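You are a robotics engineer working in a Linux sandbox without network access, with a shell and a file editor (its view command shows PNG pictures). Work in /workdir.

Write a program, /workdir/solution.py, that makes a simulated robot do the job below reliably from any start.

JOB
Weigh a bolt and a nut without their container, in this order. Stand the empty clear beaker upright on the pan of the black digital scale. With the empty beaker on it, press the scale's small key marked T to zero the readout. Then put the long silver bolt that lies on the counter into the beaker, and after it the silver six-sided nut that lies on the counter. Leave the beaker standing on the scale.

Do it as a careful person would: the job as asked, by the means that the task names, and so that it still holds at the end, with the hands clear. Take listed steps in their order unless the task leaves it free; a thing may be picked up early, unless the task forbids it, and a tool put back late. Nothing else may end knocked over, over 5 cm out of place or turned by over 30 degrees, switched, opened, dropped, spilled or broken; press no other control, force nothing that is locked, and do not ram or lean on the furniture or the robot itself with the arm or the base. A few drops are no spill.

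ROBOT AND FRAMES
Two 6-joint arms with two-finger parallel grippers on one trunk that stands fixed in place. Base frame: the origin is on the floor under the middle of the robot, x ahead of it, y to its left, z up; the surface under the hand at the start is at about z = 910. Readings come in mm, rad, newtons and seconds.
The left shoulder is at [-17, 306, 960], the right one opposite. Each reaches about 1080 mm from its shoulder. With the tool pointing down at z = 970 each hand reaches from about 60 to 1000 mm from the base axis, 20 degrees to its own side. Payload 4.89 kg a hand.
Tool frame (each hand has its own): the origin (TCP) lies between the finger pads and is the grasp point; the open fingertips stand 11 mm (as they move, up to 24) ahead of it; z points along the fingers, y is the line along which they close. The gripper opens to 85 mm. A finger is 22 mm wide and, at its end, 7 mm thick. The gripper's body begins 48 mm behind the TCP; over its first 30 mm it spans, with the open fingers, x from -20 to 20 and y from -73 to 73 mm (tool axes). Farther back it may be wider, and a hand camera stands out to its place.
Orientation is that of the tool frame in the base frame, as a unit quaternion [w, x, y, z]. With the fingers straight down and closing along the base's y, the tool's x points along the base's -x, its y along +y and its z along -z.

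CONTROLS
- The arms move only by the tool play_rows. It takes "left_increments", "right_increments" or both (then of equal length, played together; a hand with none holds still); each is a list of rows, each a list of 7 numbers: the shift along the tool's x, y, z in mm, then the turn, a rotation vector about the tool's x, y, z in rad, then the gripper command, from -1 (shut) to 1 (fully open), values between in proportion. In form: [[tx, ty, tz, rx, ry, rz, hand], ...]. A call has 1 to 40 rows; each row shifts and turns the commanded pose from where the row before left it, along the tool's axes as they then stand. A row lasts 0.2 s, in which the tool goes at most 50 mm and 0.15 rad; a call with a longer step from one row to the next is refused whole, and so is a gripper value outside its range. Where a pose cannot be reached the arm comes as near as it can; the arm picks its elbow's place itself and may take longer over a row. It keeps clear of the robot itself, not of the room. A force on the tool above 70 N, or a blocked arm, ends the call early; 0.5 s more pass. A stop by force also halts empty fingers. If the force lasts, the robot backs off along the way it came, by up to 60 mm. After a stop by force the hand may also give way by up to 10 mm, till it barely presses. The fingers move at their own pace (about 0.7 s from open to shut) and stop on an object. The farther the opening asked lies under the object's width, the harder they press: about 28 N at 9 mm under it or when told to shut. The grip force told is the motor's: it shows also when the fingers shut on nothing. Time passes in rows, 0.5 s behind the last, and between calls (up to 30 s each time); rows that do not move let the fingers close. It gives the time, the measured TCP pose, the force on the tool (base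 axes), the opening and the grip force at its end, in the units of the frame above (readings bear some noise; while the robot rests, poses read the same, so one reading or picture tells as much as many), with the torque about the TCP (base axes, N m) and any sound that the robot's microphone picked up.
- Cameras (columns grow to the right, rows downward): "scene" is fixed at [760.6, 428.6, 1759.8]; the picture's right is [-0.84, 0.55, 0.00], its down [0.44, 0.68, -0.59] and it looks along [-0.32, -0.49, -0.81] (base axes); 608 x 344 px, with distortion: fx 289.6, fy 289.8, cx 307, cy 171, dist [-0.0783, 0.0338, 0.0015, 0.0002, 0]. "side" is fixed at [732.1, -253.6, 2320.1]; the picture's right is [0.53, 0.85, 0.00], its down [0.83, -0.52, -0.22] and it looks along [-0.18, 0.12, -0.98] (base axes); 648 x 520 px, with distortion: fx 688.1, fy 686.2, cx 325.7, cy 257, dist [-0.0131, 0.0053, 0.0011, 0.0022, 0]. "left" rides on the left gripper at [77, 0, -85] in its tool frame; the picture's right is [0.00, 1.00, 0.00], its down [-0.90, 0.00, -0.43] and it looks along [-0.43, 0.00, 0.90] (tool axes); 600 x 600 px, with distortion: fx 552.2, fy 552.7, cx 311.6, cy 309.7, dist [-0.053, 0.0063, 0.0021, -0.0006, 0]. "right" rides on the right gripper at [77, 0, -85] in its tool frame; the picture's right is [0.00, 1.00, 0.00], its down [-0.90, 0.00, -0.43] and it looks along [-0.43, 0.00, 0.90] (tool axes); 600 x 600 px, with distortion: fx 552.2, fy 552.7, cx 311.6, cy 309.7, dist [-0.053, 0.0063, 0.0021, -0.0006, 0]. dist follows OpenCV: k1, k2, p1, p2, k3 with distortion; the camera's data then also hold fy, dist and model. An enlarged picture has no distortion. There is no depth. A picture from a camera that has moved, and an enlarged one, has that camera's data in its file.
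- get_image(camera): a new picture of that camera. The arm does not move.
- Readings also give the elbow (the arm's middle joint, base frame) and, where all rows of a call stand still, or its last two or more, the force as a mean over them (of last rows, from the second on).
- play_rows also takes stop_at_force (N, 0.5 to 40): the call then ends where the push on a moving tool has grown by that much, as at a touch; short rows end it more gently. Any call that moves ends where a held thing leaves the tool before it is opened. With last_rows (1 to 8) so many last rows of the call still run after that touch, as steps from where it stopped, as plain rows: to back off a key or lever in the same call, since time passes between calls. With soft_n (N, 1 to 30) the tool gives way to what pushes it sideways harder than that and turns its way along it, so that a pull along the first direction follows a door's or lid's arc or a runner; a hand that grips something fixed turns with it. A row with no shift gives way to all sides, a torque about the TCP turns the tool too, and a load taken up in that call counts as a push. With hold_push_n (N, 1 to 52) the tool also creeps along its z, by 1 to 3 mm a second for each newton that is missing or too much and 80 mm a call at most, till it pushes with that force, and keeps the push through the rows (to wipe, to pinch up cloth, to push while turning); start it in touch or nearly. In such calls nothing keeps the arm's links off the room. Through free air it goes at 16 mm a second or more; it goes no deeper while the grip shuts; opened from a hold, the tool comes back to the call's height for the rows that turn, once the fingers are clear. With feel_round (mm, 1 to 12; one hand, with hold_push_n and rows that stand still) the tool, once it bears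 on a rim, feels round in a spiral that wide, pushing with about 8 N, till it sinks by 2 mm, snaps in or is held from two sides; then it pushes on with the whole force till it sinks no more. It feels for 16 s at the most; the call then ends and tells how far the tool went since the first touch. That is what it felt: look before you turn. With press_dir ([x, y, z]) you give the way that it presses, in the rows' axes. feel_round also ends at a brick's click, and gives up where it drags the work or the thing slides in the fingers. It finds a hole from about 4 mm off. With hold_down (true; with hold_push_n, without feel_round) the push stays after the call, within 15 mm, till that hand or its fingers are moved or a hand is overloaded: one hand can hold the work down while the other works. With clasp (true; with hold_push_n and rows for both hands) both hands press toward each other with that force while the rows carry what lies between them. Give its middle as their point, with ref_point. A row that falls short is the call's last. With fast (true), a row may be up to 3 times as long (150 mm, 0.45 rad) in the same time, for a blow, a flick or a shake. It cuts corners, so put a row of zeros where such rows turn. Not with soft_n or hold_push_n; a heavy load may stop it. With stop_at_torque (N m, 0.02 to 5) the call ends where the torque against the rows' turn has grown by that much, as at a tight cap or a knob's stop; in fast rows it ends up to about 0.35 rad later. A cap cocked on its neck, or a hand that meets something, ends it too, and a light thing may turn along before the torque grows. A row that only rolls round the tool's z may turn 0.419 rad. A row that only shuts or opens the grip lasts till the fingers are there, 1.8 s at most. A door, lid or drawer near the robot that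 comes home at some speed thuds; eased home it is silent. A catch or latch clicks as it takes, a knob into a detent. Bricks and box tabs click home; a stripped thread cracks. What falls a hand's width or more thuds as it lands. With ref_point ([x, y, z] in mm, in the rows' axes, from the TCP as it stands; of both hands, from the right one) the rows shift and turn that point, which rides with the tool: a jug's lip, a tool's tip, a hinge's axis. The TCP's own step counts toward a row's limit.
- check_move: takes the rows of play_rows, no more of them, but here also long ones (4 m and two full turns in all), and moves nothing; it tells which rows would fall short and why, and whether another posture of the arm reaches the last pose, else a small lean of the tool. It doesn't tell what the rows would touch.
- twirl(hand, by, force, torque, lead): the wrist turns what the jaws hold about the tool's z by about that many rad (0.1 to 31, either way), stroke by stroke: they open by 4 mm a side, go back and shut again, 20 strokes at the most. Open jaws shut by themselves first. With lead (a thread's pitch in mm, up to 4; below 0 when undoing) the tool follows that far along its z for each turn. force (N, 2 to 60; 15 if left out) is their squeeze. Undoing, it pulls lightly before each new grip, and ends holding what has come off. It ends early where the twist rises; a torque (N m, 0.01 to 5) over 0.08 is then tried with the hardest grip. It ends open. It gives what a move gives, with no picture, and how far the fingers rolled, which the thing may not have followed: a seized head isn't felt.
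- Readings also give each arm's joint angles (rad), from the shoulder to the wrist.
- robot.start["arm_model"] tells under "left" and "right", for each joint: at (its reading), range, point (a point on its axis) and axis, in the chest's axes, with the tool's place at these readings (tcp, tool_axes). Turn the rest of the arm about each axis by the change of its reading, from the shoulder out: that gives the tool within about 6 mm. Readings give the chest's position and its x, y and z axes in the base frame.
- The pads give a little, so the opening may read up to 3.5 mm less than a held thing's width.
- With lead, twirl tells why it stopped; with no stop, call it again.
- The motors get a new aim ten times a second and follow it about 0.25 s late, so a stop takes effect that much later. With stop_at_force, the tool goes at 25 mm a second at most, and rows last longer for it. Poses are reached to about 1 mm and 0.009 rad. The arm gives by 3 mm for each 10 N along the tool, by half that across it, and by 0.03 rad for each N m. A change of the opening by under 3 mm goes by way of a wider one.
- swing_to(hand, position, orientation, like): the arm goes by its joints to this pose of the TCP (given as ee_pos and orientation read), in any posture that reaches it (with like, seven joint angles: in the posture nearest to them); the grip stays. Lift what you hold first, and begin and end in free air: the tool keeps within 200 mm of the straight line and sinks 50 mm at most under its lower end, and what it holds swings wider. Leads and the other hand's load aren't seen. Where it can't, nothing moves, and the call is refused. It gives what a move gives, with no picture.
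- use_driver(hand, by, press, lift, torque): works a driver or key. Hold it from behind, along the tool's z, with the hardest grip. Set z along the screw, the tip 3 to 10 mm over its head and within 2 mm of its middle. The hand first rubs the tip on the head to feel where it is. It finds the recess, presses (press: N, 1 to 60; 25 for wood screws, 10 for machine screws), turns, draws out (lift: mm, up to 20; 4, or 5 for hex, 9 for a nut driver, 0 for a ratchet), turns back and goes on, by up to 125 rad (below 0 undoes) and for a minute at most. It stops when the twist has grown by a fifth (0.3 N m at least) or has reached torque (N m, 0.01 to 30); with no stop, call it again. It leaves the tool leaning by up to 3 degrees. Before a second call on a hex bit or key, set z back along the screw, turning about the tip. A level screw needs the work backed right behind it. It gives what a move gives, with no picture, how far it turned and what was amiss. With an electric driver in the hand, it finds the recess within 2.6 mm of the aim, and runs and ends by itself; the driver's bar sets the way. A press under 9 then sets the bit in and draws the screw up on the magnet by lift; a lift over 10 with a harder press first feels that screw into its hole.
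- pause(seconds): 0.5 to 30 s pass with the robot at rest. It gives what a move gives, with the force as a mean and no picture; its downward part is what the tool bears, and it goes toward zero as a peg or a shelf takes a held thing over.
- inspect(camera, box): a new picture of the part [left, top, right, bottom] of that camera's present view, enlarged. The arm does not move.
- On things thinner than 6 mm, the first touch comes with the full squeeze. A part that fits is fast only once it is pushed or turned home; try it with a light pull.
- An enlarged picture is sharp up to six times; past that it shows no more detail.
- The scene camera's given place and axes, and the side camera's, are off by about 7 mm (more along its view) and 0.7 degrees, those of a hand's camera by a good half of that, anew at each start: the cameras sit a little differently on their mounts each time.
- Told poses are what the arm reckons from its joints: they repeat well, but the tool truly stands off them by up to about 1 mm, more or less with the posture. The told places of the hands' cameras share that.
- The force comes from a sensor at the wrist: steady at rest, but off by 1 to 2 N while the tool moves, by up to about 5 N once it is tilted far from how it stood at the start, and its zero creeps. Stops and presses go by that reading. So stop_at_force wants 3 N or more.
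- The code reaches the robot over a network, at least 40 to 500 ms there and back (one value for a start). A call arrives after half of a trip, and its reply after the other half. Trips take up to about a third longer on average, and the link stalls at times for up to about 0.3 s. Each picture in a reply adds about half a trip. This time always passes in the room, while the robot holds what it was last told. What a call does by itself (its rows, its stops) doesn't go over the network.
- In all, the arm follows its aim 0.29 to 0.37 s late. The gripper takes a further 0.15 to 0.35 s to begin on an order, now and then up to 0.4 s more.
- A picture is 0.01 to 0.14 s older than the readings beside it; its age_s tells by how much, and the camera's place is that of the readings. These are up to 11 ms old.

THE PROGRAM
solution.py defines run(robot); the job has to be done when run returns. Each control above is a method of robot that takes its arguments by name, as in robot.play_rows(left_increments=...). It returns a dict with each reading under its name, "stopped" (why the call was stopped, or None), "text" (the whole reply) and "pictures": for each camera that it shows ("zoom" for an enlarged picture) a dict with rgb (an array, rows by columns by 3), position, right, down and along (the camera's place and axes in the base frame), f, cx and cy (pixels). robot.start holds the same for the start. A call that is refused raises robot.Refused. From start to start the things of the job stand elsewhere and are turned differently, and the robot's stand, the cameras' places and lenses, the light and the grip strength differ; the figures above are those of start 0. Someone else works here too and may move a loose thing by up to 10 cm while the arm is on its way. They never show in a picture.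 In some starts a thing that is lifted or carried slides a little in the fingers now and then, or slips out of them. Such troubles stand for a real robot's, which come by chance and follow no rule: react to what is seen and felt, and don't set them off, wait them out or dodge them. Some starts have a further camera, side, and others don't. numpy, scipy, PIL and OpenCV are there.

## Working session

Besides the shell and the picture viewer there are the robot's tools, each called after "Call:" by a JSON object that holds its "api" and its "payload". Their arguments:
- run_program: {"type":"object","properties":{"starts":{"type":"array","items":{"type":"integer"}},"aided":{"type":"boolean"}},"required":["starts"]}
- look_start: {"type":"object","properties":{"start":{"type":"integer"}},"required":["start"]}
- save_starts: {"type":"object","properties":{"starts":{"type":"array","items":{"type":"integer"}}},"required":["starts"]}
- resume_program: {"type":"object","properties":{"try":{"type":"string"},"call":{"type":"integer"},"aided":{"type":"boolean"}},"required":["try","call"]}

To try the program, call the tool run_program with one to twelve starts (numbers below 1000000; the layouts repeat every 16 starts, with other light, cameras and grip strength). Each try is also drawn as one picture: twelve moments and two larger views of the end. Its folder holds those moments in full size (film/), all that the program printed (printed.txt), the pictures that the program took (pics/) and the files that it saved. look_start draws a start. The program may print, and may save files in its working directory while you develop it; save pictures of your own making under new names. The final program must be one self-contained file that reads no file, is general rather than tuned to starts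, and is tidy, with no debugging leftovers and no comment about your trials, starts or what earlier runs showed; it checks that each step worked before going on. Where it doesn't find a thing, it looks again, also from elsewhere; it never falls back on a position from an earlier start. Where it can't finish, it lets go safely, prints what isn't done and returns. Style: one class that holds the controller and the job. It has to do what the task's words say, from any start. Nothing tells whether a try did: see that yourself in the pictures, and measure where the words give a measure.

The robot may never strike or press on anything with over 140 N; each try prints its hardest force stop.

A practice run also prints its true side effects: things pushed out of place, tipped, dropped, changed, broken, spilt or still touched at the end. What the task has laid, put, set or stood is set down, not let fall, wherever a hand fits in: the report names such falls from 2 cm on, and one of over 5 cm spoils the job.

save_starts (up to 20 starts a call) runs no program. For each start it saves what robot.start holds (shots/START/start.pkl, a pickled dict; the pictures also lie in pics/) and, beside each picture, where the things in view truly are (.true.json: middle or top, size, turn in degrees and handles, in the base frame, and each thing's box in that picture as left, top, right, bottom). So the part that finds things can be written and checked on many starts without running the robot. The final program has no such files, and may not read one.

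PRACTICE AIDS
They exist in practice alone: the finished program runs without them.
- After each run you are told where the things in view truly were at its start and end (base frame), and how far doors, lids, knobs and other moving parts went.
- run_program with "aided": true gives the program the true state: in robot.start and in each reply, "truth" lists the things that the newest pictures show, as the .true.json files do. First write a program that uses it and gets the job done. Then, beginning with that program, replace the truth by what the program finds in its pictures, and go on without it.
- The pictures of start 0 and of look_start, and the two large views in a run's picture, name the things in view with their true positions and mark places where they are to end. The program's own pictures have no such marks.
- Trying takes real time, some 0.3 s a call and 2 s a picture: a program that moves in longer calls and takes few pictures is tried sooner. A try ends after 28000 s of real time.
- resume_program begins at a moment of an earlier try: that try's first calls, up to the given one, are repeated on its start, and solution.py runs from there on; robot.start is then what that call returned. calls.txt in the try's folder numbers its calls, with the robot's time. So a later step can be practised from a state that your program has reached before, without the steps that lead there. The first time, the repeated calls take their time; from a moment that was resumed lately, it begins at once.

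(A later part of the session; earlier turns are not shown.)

Call:
{"api": "run_program", "payload": {"starts": [58,59,60,62,63,70,86,74,75,76,78,79], "aided": true}}

```text
start 58: the program ran to its end; ended at 217 s after 114 calls; force stops 0; side effects: none; picture: runs/016_start58/film.png
truly, at the start (base frame, mm): lab beaker middle [593.0, -270.0, 957.0], turned 71.0 degrees; kitchen scale pan top [689.0, 0.0, 928.0], turned -90.0 degrees; kitchen scale tare button middle [585.0, -55.0, 929.0], slid to -0.0 (shut 0.0, open 2.0); 40 mm M5 bolt middle [357.0, 229.0, 914.0], turned 83.0 degrees; M8 nut middle [879.0, 79.0, 913.0], turned 74.0 degrees; kitchen scale middle [671.0, 0.0, 919.0], turned -90.0 degrees; insulating tape middle [651.0, 330.0, 919.0], turned -90.0 degrees
truly, at the end (base frame, mm): lab beaker middle [690.0, -2.0, 975.0], turned 71.0 degrees; kitchen scale pan top [689.0, 0.0, 928.0], turned -90.0 degrees; kitchen scale tare button middle [585.0, -55.0, 929.0], slid to -0.0 (shut 0.0, open 2.0); 40 mm M5 bolt middle [693.0, -7.0, 934.0], turned 99.0 degrees; M8 nut middle [683.0, -5.0, 938.0], turned 151.0 degrees; black printer door middle [648.0, -542.0, 1132.0], turned to 0.0 degrees (shut 0.0, open 100.0); small carton right flap middle [540.0, 633.0, 1020.0], turned to -0.0 degrees (shut 0.0, open 150.0); small carton left flap middle [540.0, 738.0, 1020.0], turned to -0.0 degrees (shut 0.0, open 150.0); small carton middle [540.0, 685.0, 964.0], turned -90.0 degrees
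truly, parts that move: kitchen scale tare button slides from 0 (shut) to 2 (open) mm: -0 at the start, -0 to 1.5 on the way, -0 at the end; small carton right flap turns from 0 (shut) to 150 (open) degrees: -0 at the start, -0 to -0 on the way, -0 at the end; small carton left flap turns from 0 (shut) to 150 (open) degrees: -0 at the start, -0 to -0 on the way, -0 at the end; black printer door turns from 0 (shut) to 100 (open) degrees: 0 at the start, 0 to 0 on the way, 0 at the end
Done: find the scale
Done: stand the beaker on the scale
Done: zero the readout
Done: put the bolt into the beaker
Done: put the nut into the beaker
cpu 21

start 59: the program ran to its end; ended at 219 s after 107 calls; force stops 0; side effects: none; picture: runs/016_start59/film.png
truly, at the start (base frame, mm): lab beaker middle [439.0, -621.0, 957.0], turned -42.0 degrees; kitchen scale pan top [538.0, -220.0, 928.0], turned -90.0 degrees; kitchen scale tare button middle [434.0, -275.0, 929.0], slid to -0.0 (shut 0.0, open 2.0); 40 mm M5 bolt middle [600.0, -24.0, 914.0], turned 112.0 degrees; M8 nut middle [415.0, -111.0, 913.0], turned -67.0 degrees; black printer door middle [648.0, -592.0, 1132.0], turned to 0.0 degrees (shut 0.0, open 100.0); insulating tape middle [500.0, 110.0, 919.0], turned -90.0 degrees; kitchen scale middle [520.0, -220.0, 919.0], turned -90.0 degrees
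truly, at the end (base frame, mm): lab beaker middle [538.0, -218.0, 975.0], turned -46.0 degrees; kitchen scale pan top [538.0, -220.0, 928.0], turned -90.0 degrees; kitchen scale tare button middle [434.0, -275.0, 929.0], slid to -0.0 (shut 0.0, open 2.0); 40 mm M5 bolt middle [540.0, -219.0, 935.0], turned 91.0 degrees; M8 nut middle [540.0, -219.0, 941.0], turned -98.0 degrees; small carton right flap middle [540.0, 583.0, 1020.0], turned to -0.0 degrees (shut 0.0, open 150.0); black printer door middle [648.0, -592.0, 1132.0], turned to 0.0 degrees (shut 0.0, open 100.0); small carton middle [540.0, 635.0, 964.0], turned -90.0 degrees
truly, parts that move: kitchen scale tare button slides from 0 (shut) to 2 (open) mm: -0 at the start, -0 to 1.5 on the way, -0 at the end; black printer door turns from 0 (shut) to 100 (open) degrees: 0 at the start, 0 to 0 on the way, 0 at the end; small carton right flap turns from 0 (shut) to 150 (open) degrees: -0 at the start, -0 to -0 on the way, -0 at the end; small carton left flap turns from 0 (shut) to 150 (open) degrees: -0 at the start, -0 to -0 on the way, -0 at the end
Done: find the scale
Done: stand the beaker on the scale
Done: zero the readout
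Done: put the bolt into the beaker
Done: put the nut into the beaker
cpu 22

start 60: the program ran to its end; ended at 208 s after 111 calls; force stops 0; side effects: none; picture: runs/016_start60/film.png
truly, at the start (base frame, mm): lab beaker middle [421.0, -146.0, 957.0], turned -96.0 degrees; kitchen scale pan top [538.0, 125.0, 928.0], turned -90.0 degrees; kitchen scale tare button middle [434.0, 70.0, 929.0], slid to -0.0 (shut 0.0, open 2.0); 40 mm M5 bolt middle [647.0, 282.0, 914.0], turned -138.0 degrees; M8 nut middle [690.0, 440.0, 913.0], turned 148.0 degrees; kitchen scale middle [520.0, 125.0, 919.0], turned -90.0 degrees; insulating tape middle [500.0, 455.0, 919.0], turned -90.0 degrees
truly, at the end (base frame, mm): lab beaker middle [538.0, 128.0, 975.0], turned -97.0 degrees; kitchen scale pan top [538.0, 125.0, 928.0], turned -90.0 degrees; kitchen scale tare button middle [434.0, 70.0, 929.0], slid to -0.0 (shut 0.0, open 2.0); 40 mm M5 bolt middle [548.0, 127.0, 936.0], turned -103.0 degrees; M8 nut middle [536.0, 123.0, 935.0], turned -142.0 degrees; black printer door middle [648.0, -542.0, 1132.0], turned to 0.0 degrees (shut 0.0, open 100.0); small carton right flap middle [540.0, 633.0, 1020.0], turned to -0.0 degrees (shut 0.0, open 150.0); small carton left flap middle [540.0, 738.0, 1020.0], turned to -0.0 degrees (shut 0.0, open 150.0); insulating tape middle [500.0, 455.0, 919.0], turned -90.0 degrees; small carton middle [540.0, 685.0, 964.0], turned -90.0 degrees
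truly, parts that move: kitchen scale tare button slides from 0 (shut) to 2 (open) mm: -0 at the start, -0 to 1.5 on the way, -0 at the end; small carton right flap turns from 0 (shut) to 150 (open) degrees: -0 at the start, -0 to -0 on the way, -0 at the end; small carton left flap turns from 0 (shut) to 150 (open) degrees: -0 at the start, -0 to -0 on the way, -0 at the end; black printer door turns from 0 (shut) to 100 (open) degrees: 0 at the start, 0 to 0 on the way, 0 at the end; large carton right flap turns from 0 (shut) to 150 (open) degrees: -0 at the start, -0 to -0 on the way, -0 at the end
Done: find the scale
Done: stand the beaker on the scale
Done: zero the readout
Done: put the bolt into the beaker
Done: put the nut into the beaker
cpu 21

start 62: the program ran to its end; ended at 203 s after 102 calls; force stops 0; side effects: none; picture: runs/016_start62/film.png
truly, at the start (base frame, mm): lab beaker middle [394.0, -124.0, 957.0], turned -69.0 degrees; kitchen scale pan top [538.0, 193.0, 928.0], turned -90.0 degrees; kitchen scale tare button middle [434.0, 138.0, 929.0], slid to -0.0 (shut 0.0, open 2.0); 40 mm M5 bolt middle [373.0, 226.0, 914.0], turned -120.0 degrees; M8 nut middle [508.0, 362.0, 913.0], turned -114.0 degrees; kitchen scale middle [520.0, 193.0, 919.0], turned -90.0 degrees; insulating tape middle [500.0, 523.0, 919.0], turned -90.0 degrees; small carton right flap middle [540.0, 633.0, 1020.0], turned to -0.0 degrees (shut 0.0, open 150.0); small carton middle [540.0, 685.0, 964.0], turned -90.0 degrees; small carton left flap middle [540.0, 738.0, 1020.0], turned to -0.0 degrees (shut 0.0, open 150.0)
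truly, at the end (base frame, mm): lab beaker middle [538.0, 194.0, 975.0], turned -73.0 degrees; kitchen scale pan top [538.0, 193.0, 928.0], turned -90.0 degrees; kitchen scale tare button middle [434.0, 138.0, 929.0], slid to -0.0 (shut 0.0, open 2.0); 40 mm M5 bolt middle [540.0, 196.0, 935.0], turned -88.0 degrees; M8 nut middle [527.0, 176.0, 935.0], turned 24.0 degrees; black printer door middle [648.0, -542.0, 1132.0], turned to 0.0 degrees (shut 0.0, open 100.0); small carton right flap middle [540.0, 633.0, 1020.0], turned to -0.0 degrees (shut 0.0, open 150.0); small carton left flap middle [540.0, 738.0, 1020.0], turned to -0.0 degrees (shut 0.0, open 150.0); insulating tape middle [500.0, 523.0, 919.0], turned -90.0 degrees; small carton middle [540.0, 685.0, 964.0], turned -90.0 degrees
truly, parts that move: kitchen scale tare button slides from 0 (shut) to 2 (open) mm: -0 at the start, -0 to 1.6 on the way, -0 at the end; small carton right flap turns from 0 (shut) to 150 (open) degrees: -0 at the start, -0 to -0 on the way, -0 at the end; small carton left flap turns from 0 (shut) to 150 (open) degrees: -0 at the start, -0 to -0 on the way, -0 at the end; black printer door turns from 0 (shut) to 100 (open) degrees: 0 at the start, 0 to 0 on the way, 0 at the end
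Done: find the scale
Done: stand the beaker on the scale
Done: zero the readout
Done: put the bolt into the beaker
Done: put the nut into the beaker
cpu 21

start 63: the program ran to its end; ended at 183 s after 104 calls; force stops 0; side effects: none; picture: runs/016_start63/film.png
truly, at the start (base frame, mm): lab beaker middle [362.0, -49.0, 957.0], turned -30.0 degrees; kitchen scale pan top [609.0, 50.0, 928.0], turned -90.0 degrees; kitchen scale tare button middle [505.0, -5.0, 929.0], slid to -0.0 (shut 0.0, open 2.0); 40 mm M5 bolt middle [690.0, 168.0, 914.0], turned 170.0 degrees; M8 nut middle [814.0, 366.0, 913.0], turned -135.0 degrees; kitchen scale middle [591.0, 50.0, 919.0], turned -90.0 degrees; black printer door middle [598.0, -492.0, 1132.0], turned to 0.0 degrees (shut 0.0, open 100.0); insulating tape middle [571.0, 380.0, 919.0], turned -90.0 degrees; black printer head middle [720.0, -476.0, 1240.0], slid to -0.0 (shut -70.0, open 100.0)
truly, at the end (base frame, mm): lab beaker middle [609.0, 52.0, 975.0], turned -32.0 degrees; kitchen scale pan top [609.0, 50.0, 928.0], turned -90.0 degrees; kitchen scale tare button middle [505.0, -5.0, 929.0], slid to -0.0 (shut 0.0, open 2.0); 40 mm M5 bolt middle [612.0, 49.0, 935.0], turned 81.0 degrees; M8 nut middle [600.0, 55.0, 935.0], turned -161.0 degrees; black printer door middle [598.0, -492.0, 1132.0], turned to 0.0 degrees (shut 0.0, open 100.0); small carton right flap middle [490.0, 683.0, 1020.0], turned to -0.0 degrees (shut 0.0, open 150.0); black printer head middle [720.0, -476.0, 1240.0], slid to -0.0 (shut -70.0, open 100.0); small carton middle [490.0, 735.0, 964.0], turned -90.0 degrees; insulating tape middle [571.0, 380.0, 919.0], turned -90.0 degrees; black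 3D printer middle [750.0, -513.0, 1113.0], turned -90.0 degrees
truly, parts that move: kitchen scale tare button slides from 0 (shut) to 2 (open) mm: -0 at the start, -0 to 1.5 on the way, -0 at the end; black printer door turns from 0 (shut) to 100 (open) degrees: 0 at the start, 0 to 0 on the way, 0 at the end; black printer head slides from -70 (shut) to 100 (open) mm: -0 at the start, -0 to -0 on the way, -0 at the end; small carton right flap turns from 0 (shut) to 150 (open) degrees: -0 at the start, -0 to -0 on the way, -0 at the end; small carton left flap turns from 0 (shut) to 150 (open) degrees: -0 at the start, -0 to -0 on the way, -0 at the end
Done: find the scale
Done: stand the beaker on the scale
Done: zero the readout
Done: put the bolt into the beaker
Done: put the nut into the beaker
cpu 19

start 70: the program ran to its end; ended at 207 s after 103 calls; force stops 0; side effects: none; picture: runs/016_start70/film.png
truly, at the start (base frame, mm): lab beaker middle [454.0, -357.0, 957.0], turned 3.0 degrees; kitchen scale pan top [466.0, 0.0, 928.0], turned -90.0 degrees; kitchen scale tare button middle [362.0, -55.0, 929.0], slid to -0.0 (shut 0.0, open 2.0); 40 mm M5 bolt middle [364.0, 120.0, 914.0], turned 6.0 degrees; M8 nut middle [420.0, 218.0, 913.0], turned 98.0 degrees; black printer door middle [648.0, -542.0, 1132.0], turned to 0.0 degrees (shut 0.0, open 100.0); black printer head middle [770.0, -526.0, 1240.0], slid to -0.0 (shut -70.0, open 100.0); kitchen scale middle [448.0, 0.0, 919.0], turned -90.0 degrees; black 3D printer middle [800.0, -563.0, 1113.0], turned -90.0 degrees; insulating tape middle [428.0, 330.0, 919.0], turned -90.0 degrees
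truly, at the end (base frame, mm): lab beaker middle [466.0, -1.0, 975.0], turned 3.0 degrees; kitchen scale pan top [466.0, 0.0, 928.0], turned -90.0 degrees; kitchen scale tare button middle [362.0, -55.0, 929.0], slid to -0.0 (shut 0.0, open 2.0); 40 mm M5 bolt middle [465.0, -8.0, 935.0], turned 94.0 degrees; M8 nut middle [480.0, 17.0, 935.0], turned 26.0 degrees; black printer door middle [648.0, -542.0, 1132.0], turned to 0.0 degrees (shut 0.0, open 100.0); black printer head middle [770.0, -526.0, 1240.0], slid to -0.0 (shut -70.0, open 100.0); insulating tape middle [428.0, 330.0, 919.0], turned -90.0 degrees
truly, parts that move: kitchen scale tare button slides from 0 (shut) to 2 (open) mm: -0 at the start, -0 to 1.5 on the way, -0 at the end; black printer door turns from 0 (shut) to 100 (open) degrees: 0 at the start, 0 to 0 on the way, 0 at the end; black printer head slides from -70 (shut) to 100 (open) mm: -0 at the start, -0 to -0 on the way, -0 at the end; small carton right flap turns from 0 (shut) to 150 (open) degrees: -0 at the start, -0 to -0 on the way, -0 at the end; small carton left flap turns from 0 (shut) to 150 (open) degrees: -0 at the start, -0 to -0 on the way, -0 at the end
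Done: find the scale
Done: stand the beaker on the scale
Done: zero the readout
Done: put the bolt into the beaker
Done: put the nut into the beaker
cpu 20

start 86: the program ran to its end; ended at 188 s after 103 calls; force stops 0; side effects: none; picture: runs/016_start86/film.png
truly, at the start (base frame, mm): lab beaker middle [454.0, -357.0, 957.0], turned 2.0 degrees; kitchen scale pan top [466.0, 0.0, 928.0], turned -90.0 degrees; kitchen scale tare button middle [362.0, -55.0, 929.0], slid to -0.0 (shut 0.0, open 2.0); 40 mm M5 bolt middle [365.0, 120.0, 914.0], turned 6.0 degrees; M8 nut middle [420.0, 218.0, 913.0], turned 98.0 degrees; black printer door middle [648.0, -542.0, 1132.0], turned to 0.0 degrees (shut 0.0, open 100.0); kitchen scale middle [448.0, 0.0, 919.0], turned -90.0 degrees; insulating tape middle [428.0, 330.0, 919.0], turned -90.0 degrees
truly, at the end (base frame, mm): lab beaker middle [465.0, 0.0, 975.0], turned 3.0 degrees; kitchen scale pan top [466.0, 0.0, 928.0], turned -90.0 degrees; kitchen scale tare button middle [362.0, -55.0, 929.0], slid to -0.0 (shut 0.0, open 2.0); 40 mm M5 bolt middle [458.0, -1.0, 934.0], turned 72.0 degrees; M8 nut middle [472.0, 5.0, 935.0], turned 47.0 degrees; black printer door middle [648.0, -542.0, 1132.0], turned to 0.0 degrees (shut 0.0, open 100.0); insulating tape middle [428.0, 330.0, 919.0], turned -90.0 degrees
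truly, parts that move: kitchen scale tare button slides from 0 (shut) to 2 (open) mm: -0 at the start, -0 to 1.4 on the way, -0 at the end; black printer door turns from 0 (shut) to 100 (open) degrees: 0 at the start, 0 to 0 on the way, 0 at the end; small carton right flap turns from 0 (shut) to 150 (open) degrees: -0 at the start, -0 to -0 on the way, -0 at the end; small carton left flap turns from 0 (shut) to 150 (open) degrees: -0 at the start, -0 to -0 on the way, -0 at the end
Done: find the scale
Done: stand the beaker on the scale
Done: zero the readout
Done: put the bolt into the beaker
Done: put the nut into the beaker
cpu 21

start 74: the program ran to its end; ended at 262 s after 128 calls; force stops 0; side effects: none; picture: runs/016_start74/film.png
truly, at the start (base frame, mm): lab beaker middle [593.0, -270.0, 957.0], turned 71.0 degrees; kitchen scale pan top [689.0, 0.0, 928.0], turned -90.0 degrees; kitchen scale tare button middle [585.0, -55.0, 929.0], slid to -0.0 (shut 0.0, open 2.0); 40 mm M5 bolt middle [357.0, 229.0, 914.0], turned 83.0 degrees; M8 nut middle [879.0, 79.0, 913.0], turned 74.0 degrees
truly, at the end (base frame, mm): lab beaker middle [688.0, -2.0, 975.0], turned 73.0 degrees; kitchen scale pan top [689.0, 0.0, 928.0], turned -90.0 degrees; kitchen scale tare button middle [585.0, -55.0, 929.0], slid to -0.0 (shut 0.0, open 2.0); 40 mm M5 bolt middle [681.0, -5.0, 934.0], turned 164.0 degrees; M8 nut middle [691.0, 8.0, 935.0], turned 26.0 degrees; black printer door middle [648.0, -542.0, 1132.0], turned to 0.0 degrees (shut 0.0, open 100.0); small carton right flap middle [540.0, 633.0, 1020.0], turned to -0.0 degrees (shut 0.0, open 150.0); small carton left flap middle [540.0, 738.0, 1020.0], turned to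 -0.0 degrees (shut 0.0, open 150.0); small carton middle [540.0, 685.0, 964.0], turned -90.0 degrees; black printer head middle [770.0, -526.0, 1240.0], slid to -0.0 (shut -70.0, open 100.0)
truly, parts that move: kitchen scale tare button slides from 0 (shut) to 2 (open) mm: -0 at the start, -0 to 1.5 on the way, -0 at the end; small carton right flap turns from 0 (shut) to 150 (open) degrees: -0 at the start, -0 to -0 on the way, -0 at the end; small carton left flap turns from 0 (shut) to 150 (open) degrees: -0 at the start, -0 to -0 on the way, -0 at the end; black printer door turns from 0 (shut) to 100 (open) degrees: 0 at the start, 0 to 0 on the way, 0 at the end; black printer head slides from -70 (shut) to 100 (open) mm: -0 at the start, -0 to -0 on the way, -0 at the end
Done: find the scale
Done: stand the beaker on the scale
Done: zero the readout
Done: put the bolt into the beaker
Trying to put the nut into the beaker: the nut slipped out of the fingers
Done: put the nut into the beaker
cpu 23

start 75: the program ran to its end; ended at 225 s after 110 calls; force stops 0; side effects: none; picture: runs/016_start75/film.png
truly, at the start (base frame, mm): lab beaker middle [439.0, -621.0, 957.0], turned -43.0 degrees; kitchen scale pan top [538.0, -220.0, 928.0], turned -90.0 degrees; kitchen scale tare button middle [434.0, -275.0, 929.0], slid to -0.0 (shut 0.0, open 2.0); 40 mm M5 bolt middle [600.0, -24.0, 914.0], turned 112.0 degrees; M8 nut middle [415.0, -111.0, 913.0], turned -67.0 degrees; black printer door middle [648.0, -592.0, 1132.0], turned to 0.0 degrees (shut 0.0, open 100.0); black printer head middle [770.0, -576.0, 1240.0], slid to -0.0 (shut -70.0, open 100.0); insulating tape middle [500.0, 110.0, 919.0], turned -90.0 degrees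; kitchen scale middle [520.0, -220.0, 919.0], turned -90.0 degrees
truly, at the end (base frame, mm): lab beaker middle [536.0, -218.0, 975.0], turned -43.0 degrees; kitchen scale pan top [538.0, -220.0, 928.0], turned -90.0 degrees; kitchen scale tare button middle [434.0, -275.0, 929.0], slid to -0.0 (shut 0.0, open 2.0); 40 mm M5 bolt middle [534.0, -217.0, 935.0], turned 152.0 degrees; M8 nut middle [537.0, -218.0, 941.0], turned -90.0 degrees; small carton right flap middle [540.0, 583.0, 1020.0], turned to -0.0 degrees (shut 0.0, open 150.0); black printer door middle [648.0, -592.0, 1132.0], turned to 0.0 degrees (shut 0.0, open 100.0); small carton left flap middle [540.0, 688.0, 1020.0], turned to -0.0 degrees (shut 0.0, open 150.0); small carton middle [540.0, 635.0, 964.0], turned -90.0 degrees; black printer head middle [770.0, -576.0, 1240.0], slid to -0.0 (shut -70.0, open 100.0)
truly, parts that move: kitchen scale tare button slides from 0 (shut) to 2 (open) mm: -0 at the start, -0 to 1.5 on the way, -0 at the end; black printer door turns from 0 (shut) to 100 (open) degrees: 0 at the start, 0 to 0 on the way, 0 at the end; black printer head slides from -70 (shut) to 100 (open) mm: -0 at the start, -0 to -0 on the way, -0 at the end; small carton right flap turns from 0 (shut) to 150 (open) degrees: -0 at the start, -0 to -0 on the way, -0 at the end; small carton left flap turns from 0 (shut) to 150 (open) degrees: -0 at the start, -0 to -0 on the way, -0 at the end
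Done: find the scale
Done: stand the beaker on the scale
Done: zero the readout
Done: put the bolt into the beaker
Done: put the nut into the beaker
cpu 24

start 76: the program ran to its end; ended at 206 s after 113 calls; force stops 0; side effects: none; picture: runs/016_start76/film.png
truly, at the start (base frame, mm): lab beaker middle [421.0, -146.0, 957.0], turned -96.0 degrees; kitchen scale pan top [538.0, 125.0, 928.0], turned -90.0 degrees; kitchen scale tare button middle [434.0, 70.0, 929.0], slid to -0.0 (shut 0.0, open 2.0); 40 mm M5 bolt middle [647.0, 282.0, 914.0], turned -138.0 degrees; M8 nut middle [690.0, 440.0, 913.0], turned 148.0 degrees; kitchen scale middle [520.0, 125.0, 919.0], turned -90.0 degrees; insulating tape middle [500.0, 455.0, 919.0], turned -90.0 degrees; small carton right flap middle [540.0, 633.0, 1020.0], turned to -0.0 degrees (shut 0.0, open 150.0)
truly, at the end (base frame, mm): lab beaker middle [538.0, 126.0, 975.0], turned -96.0 degrees; kitchen scale pan top [538.0, 125.0, 928.0], turned -90.0 degrees; kitchen scale tare button middle [434.0, 70.0, 929.0], slid to -0.0 (shut 0.0, open 2.0); 40 mm M5 bolt middle [538.0, 127.0, 935.0], turned -21.0 degrees; M8 nut middle [533.0, 115.0, 938.0], turned 154.0 degrees; black printer door middle [648.0, -542.0, 1132.0], turned to 0.0 degrees (shut 0.0, open 100.0); small carton right flap middle [540.0, 633.0, 1020.0], turned to -0.0 degrees (shut 0.0, open 150.0); small carton left flap middle [540.0, 738.0, 1020.0], turned to -0.0 degrees (shut 0.0, open 150.0); insulating tape middle [500.0, 455.0, 919.0], turned -90.0 degrees; small carton middle [540.0, 685.0, 964.0], turned -90.0 degrees
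truly, parts that move: kitchen scale tare button slides from 0 (shut) to 2 (open) mm: -0 at the start, -0 to 1.6 on the way, -0 at the end; small carton right flap turns from 0 (shut) to 150 (open) degrees: -0 at the start, -0 to -0 on the way, -0 at the end; small carton left flap turns from 0 (shut) to 150 (open) degrees: -0 at the start, -0 to -0 on the way, -0 at the end; black printer door turns from 0 (shut) to 100 (open) degrees: 0 at the start, 0 to 0 on the way, 0 at the end; large carton right flap turns from 0 (shut) to 150 (open) degrees: -0 at the start, -0 to -0 on the way, -0 at the end
Done: find the scale
Done: stand the beaker on the scale
Done: zero the readout
Done: put the bolt into the beaker
Done: put the nut into the beaker
cpu 21

start 78: the program ran to its end; ended at 178 s after 103 calls; force stops 0; side effects: none; picture: runs/016_start78/film.png
truly, at the start (base frame, mm): lab beaker middle [394.0, -124.0, 957.0], turned -69.0 degrees; kitchen scale pan top [538.0, 193.0, 928.0], turned -90.0 degrees; kitchen scale tare button middle [434.0, 138.0, 929.0], slid to -0.0 (shut 0.0, open 2.0); 40 mm M5 bolt middle [373.0, 226.0, 914.0], turned -120.0 degrees; M8 nut middle [508.0, 362.0, 913.0], turned -114.0 degrees; kitchen scale middle [520.0, 193.0, 919.0], turned -90.0 degrees
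truly, at the end (base frame, mm): lab beaker middle [537.0, 195.0, 975.0], turned -69.0 degrees; kitchen scale pan top [538.0, 193.0, 928.0], turned -90.0 degrees; kitchen scale tare button middle [434.0, 138.0, 929.0], slid to -0.0 (shut 0.0, open 2.0); 40 mm M5 bolt middle [539.0, 177.0, 935.0], turned -174.0 degrees; M8 nut middle [536.0, 188.0, 935.0], turned -169.0 degrees; black printer door middle [648.0, -542.0, 1132.0], turned to 0.0 degrees (shut 0.0, open 100.0); small carton right flap middle [540.0, 633.0, 1020.0], turned to -0.0 degrees (shut 0.0, open 150.0); small carton left flap middle [540.0, 738.0, 1020.0], turned to -0.0 degrees (shut 0.0, open 150.0); insulating tape middle [500.0, 523.0, 919.0], turned -90.0 degrees; small carton middle [540.0, 685.0, 964.0], turned -90.0 degrees
truly, parts that move: kitchen scale tare button slides from 0 (shut) to 2 (open) mm: -0 at the start, -0 to 1.5 on the way, -0 at the end; small carton right flap turns from 0 (shut) to 150 (open) degrees: -0 at the start, -0 to -0 on the way, -0 at the end; small carton left flap turns from 0 (shut) to 150 (open) degrees: -0 at the start, -0 to -0 on the way, -0 at the end; black printer door turns from 0 (shut) to 100 (open) degrees: 0 at the start, 0 to 0 on the way, 0 at the end
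Done: find the scale
Done: stand the beaker on the scale
Done: zero the readout
Done: put the bolt into the beaker
Done: put the nut into the beaker
cpu 21

start 79: the program ran to its end; ended at 188 s after 102 calls; force stops 0; side effects: none; picture: runs/016_start79/film.png
truly, at the start (base frame, mm): lab beaker middle [362.0, -49.0, 957.0], turned -30.0 degrees; kitchen scale pan top [609.0, 50.0, 928.0], turned -90.0 degrees; kitchen scale tare button middle [505.0, -5.0, 929.0], slid to -0.0 (shut 0.0, open 2.0); 40 mm M5 bolt middle [690.0, 168.0, 914.0], turned 170.0 degrees; M8 nut middle [814.0, 366.0, 913.0], turned -135.0 degrees; insulating tape middle [571.0, 380.0, 919.0], turned -90.0 degrees; kitchen scale middle [591.0, 50.0, 919.0], turned -90.0 degrees
truly, at the end (base frame, mm): lab beaker middle [608.0, 49.0, 975.0], turned -30.0 degrees; kitchen scale pan top [609.0, 50.0, 928.0], turned -90.0 degrees; kitchen scale tare button middle [505.0, -5.0, 929.0], slid to -0.0 (shut 0.0, open 2.0); 40 mm M5 bolt middle [608.0, 47.0, 935.0], turned 86.0 degrees; M8 nut middle [621.0, 48.0, 938.0], turned -95.0 degrees; black printer door middle [598.0, -492.0, 1132.0], turned to 0.0 degrees (shut 0.0, open 100.0); small carton right flap middle [490.0, 683.0, 1020.0], turned to -0.0 degrees (shut 0.0, open 150.0); small carton left flap middle [490.0, 788.0, 1020.0], turned to -0.0 degrees (shut 0.0, open 150.0); small carton middle [490.0, 735.0, 964.0], turned -90.0 degrees; insulating tape middle [571.0, 380.0, 919.0], turned -90.0 degrees; black 3D printer middle [750.0, -514.0, 1113.0], turned -90.0 degrees
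truly, parts that move: kitchen scale tare button slides from 0 (shut) to 2 (open) mm: -0 at the start, -0 to 1.5 on the way, -0 at the end; small carton right flap turns from 0 (shut) to 150 (open) degrees: -0 at the start, -0 to -0 on the way, -0 at the end; small carton left flap turns from 0 (shut) to 150 (open) degrees: -0 at the start, -0 to -0 on the way, -0 at the end; black printer door turns from 0 (shut) to 100 (open) degrees: 0 at the start, 0 to 0 on the way, 0 at the end
Done: find the scale
Done: stand the beaker on the scale
Done: zero the readout
Done: put the bolt into the beaker
Done: put the nut into the beaker
cpu 19
```

```bash
cd /workdir && cp dev/main.py solution.py && cp dev/main.py dev/main_v1.py && grep -n -i -E "truth|pickle|open\(|debug" solution.py
```

```text
(no output)
```

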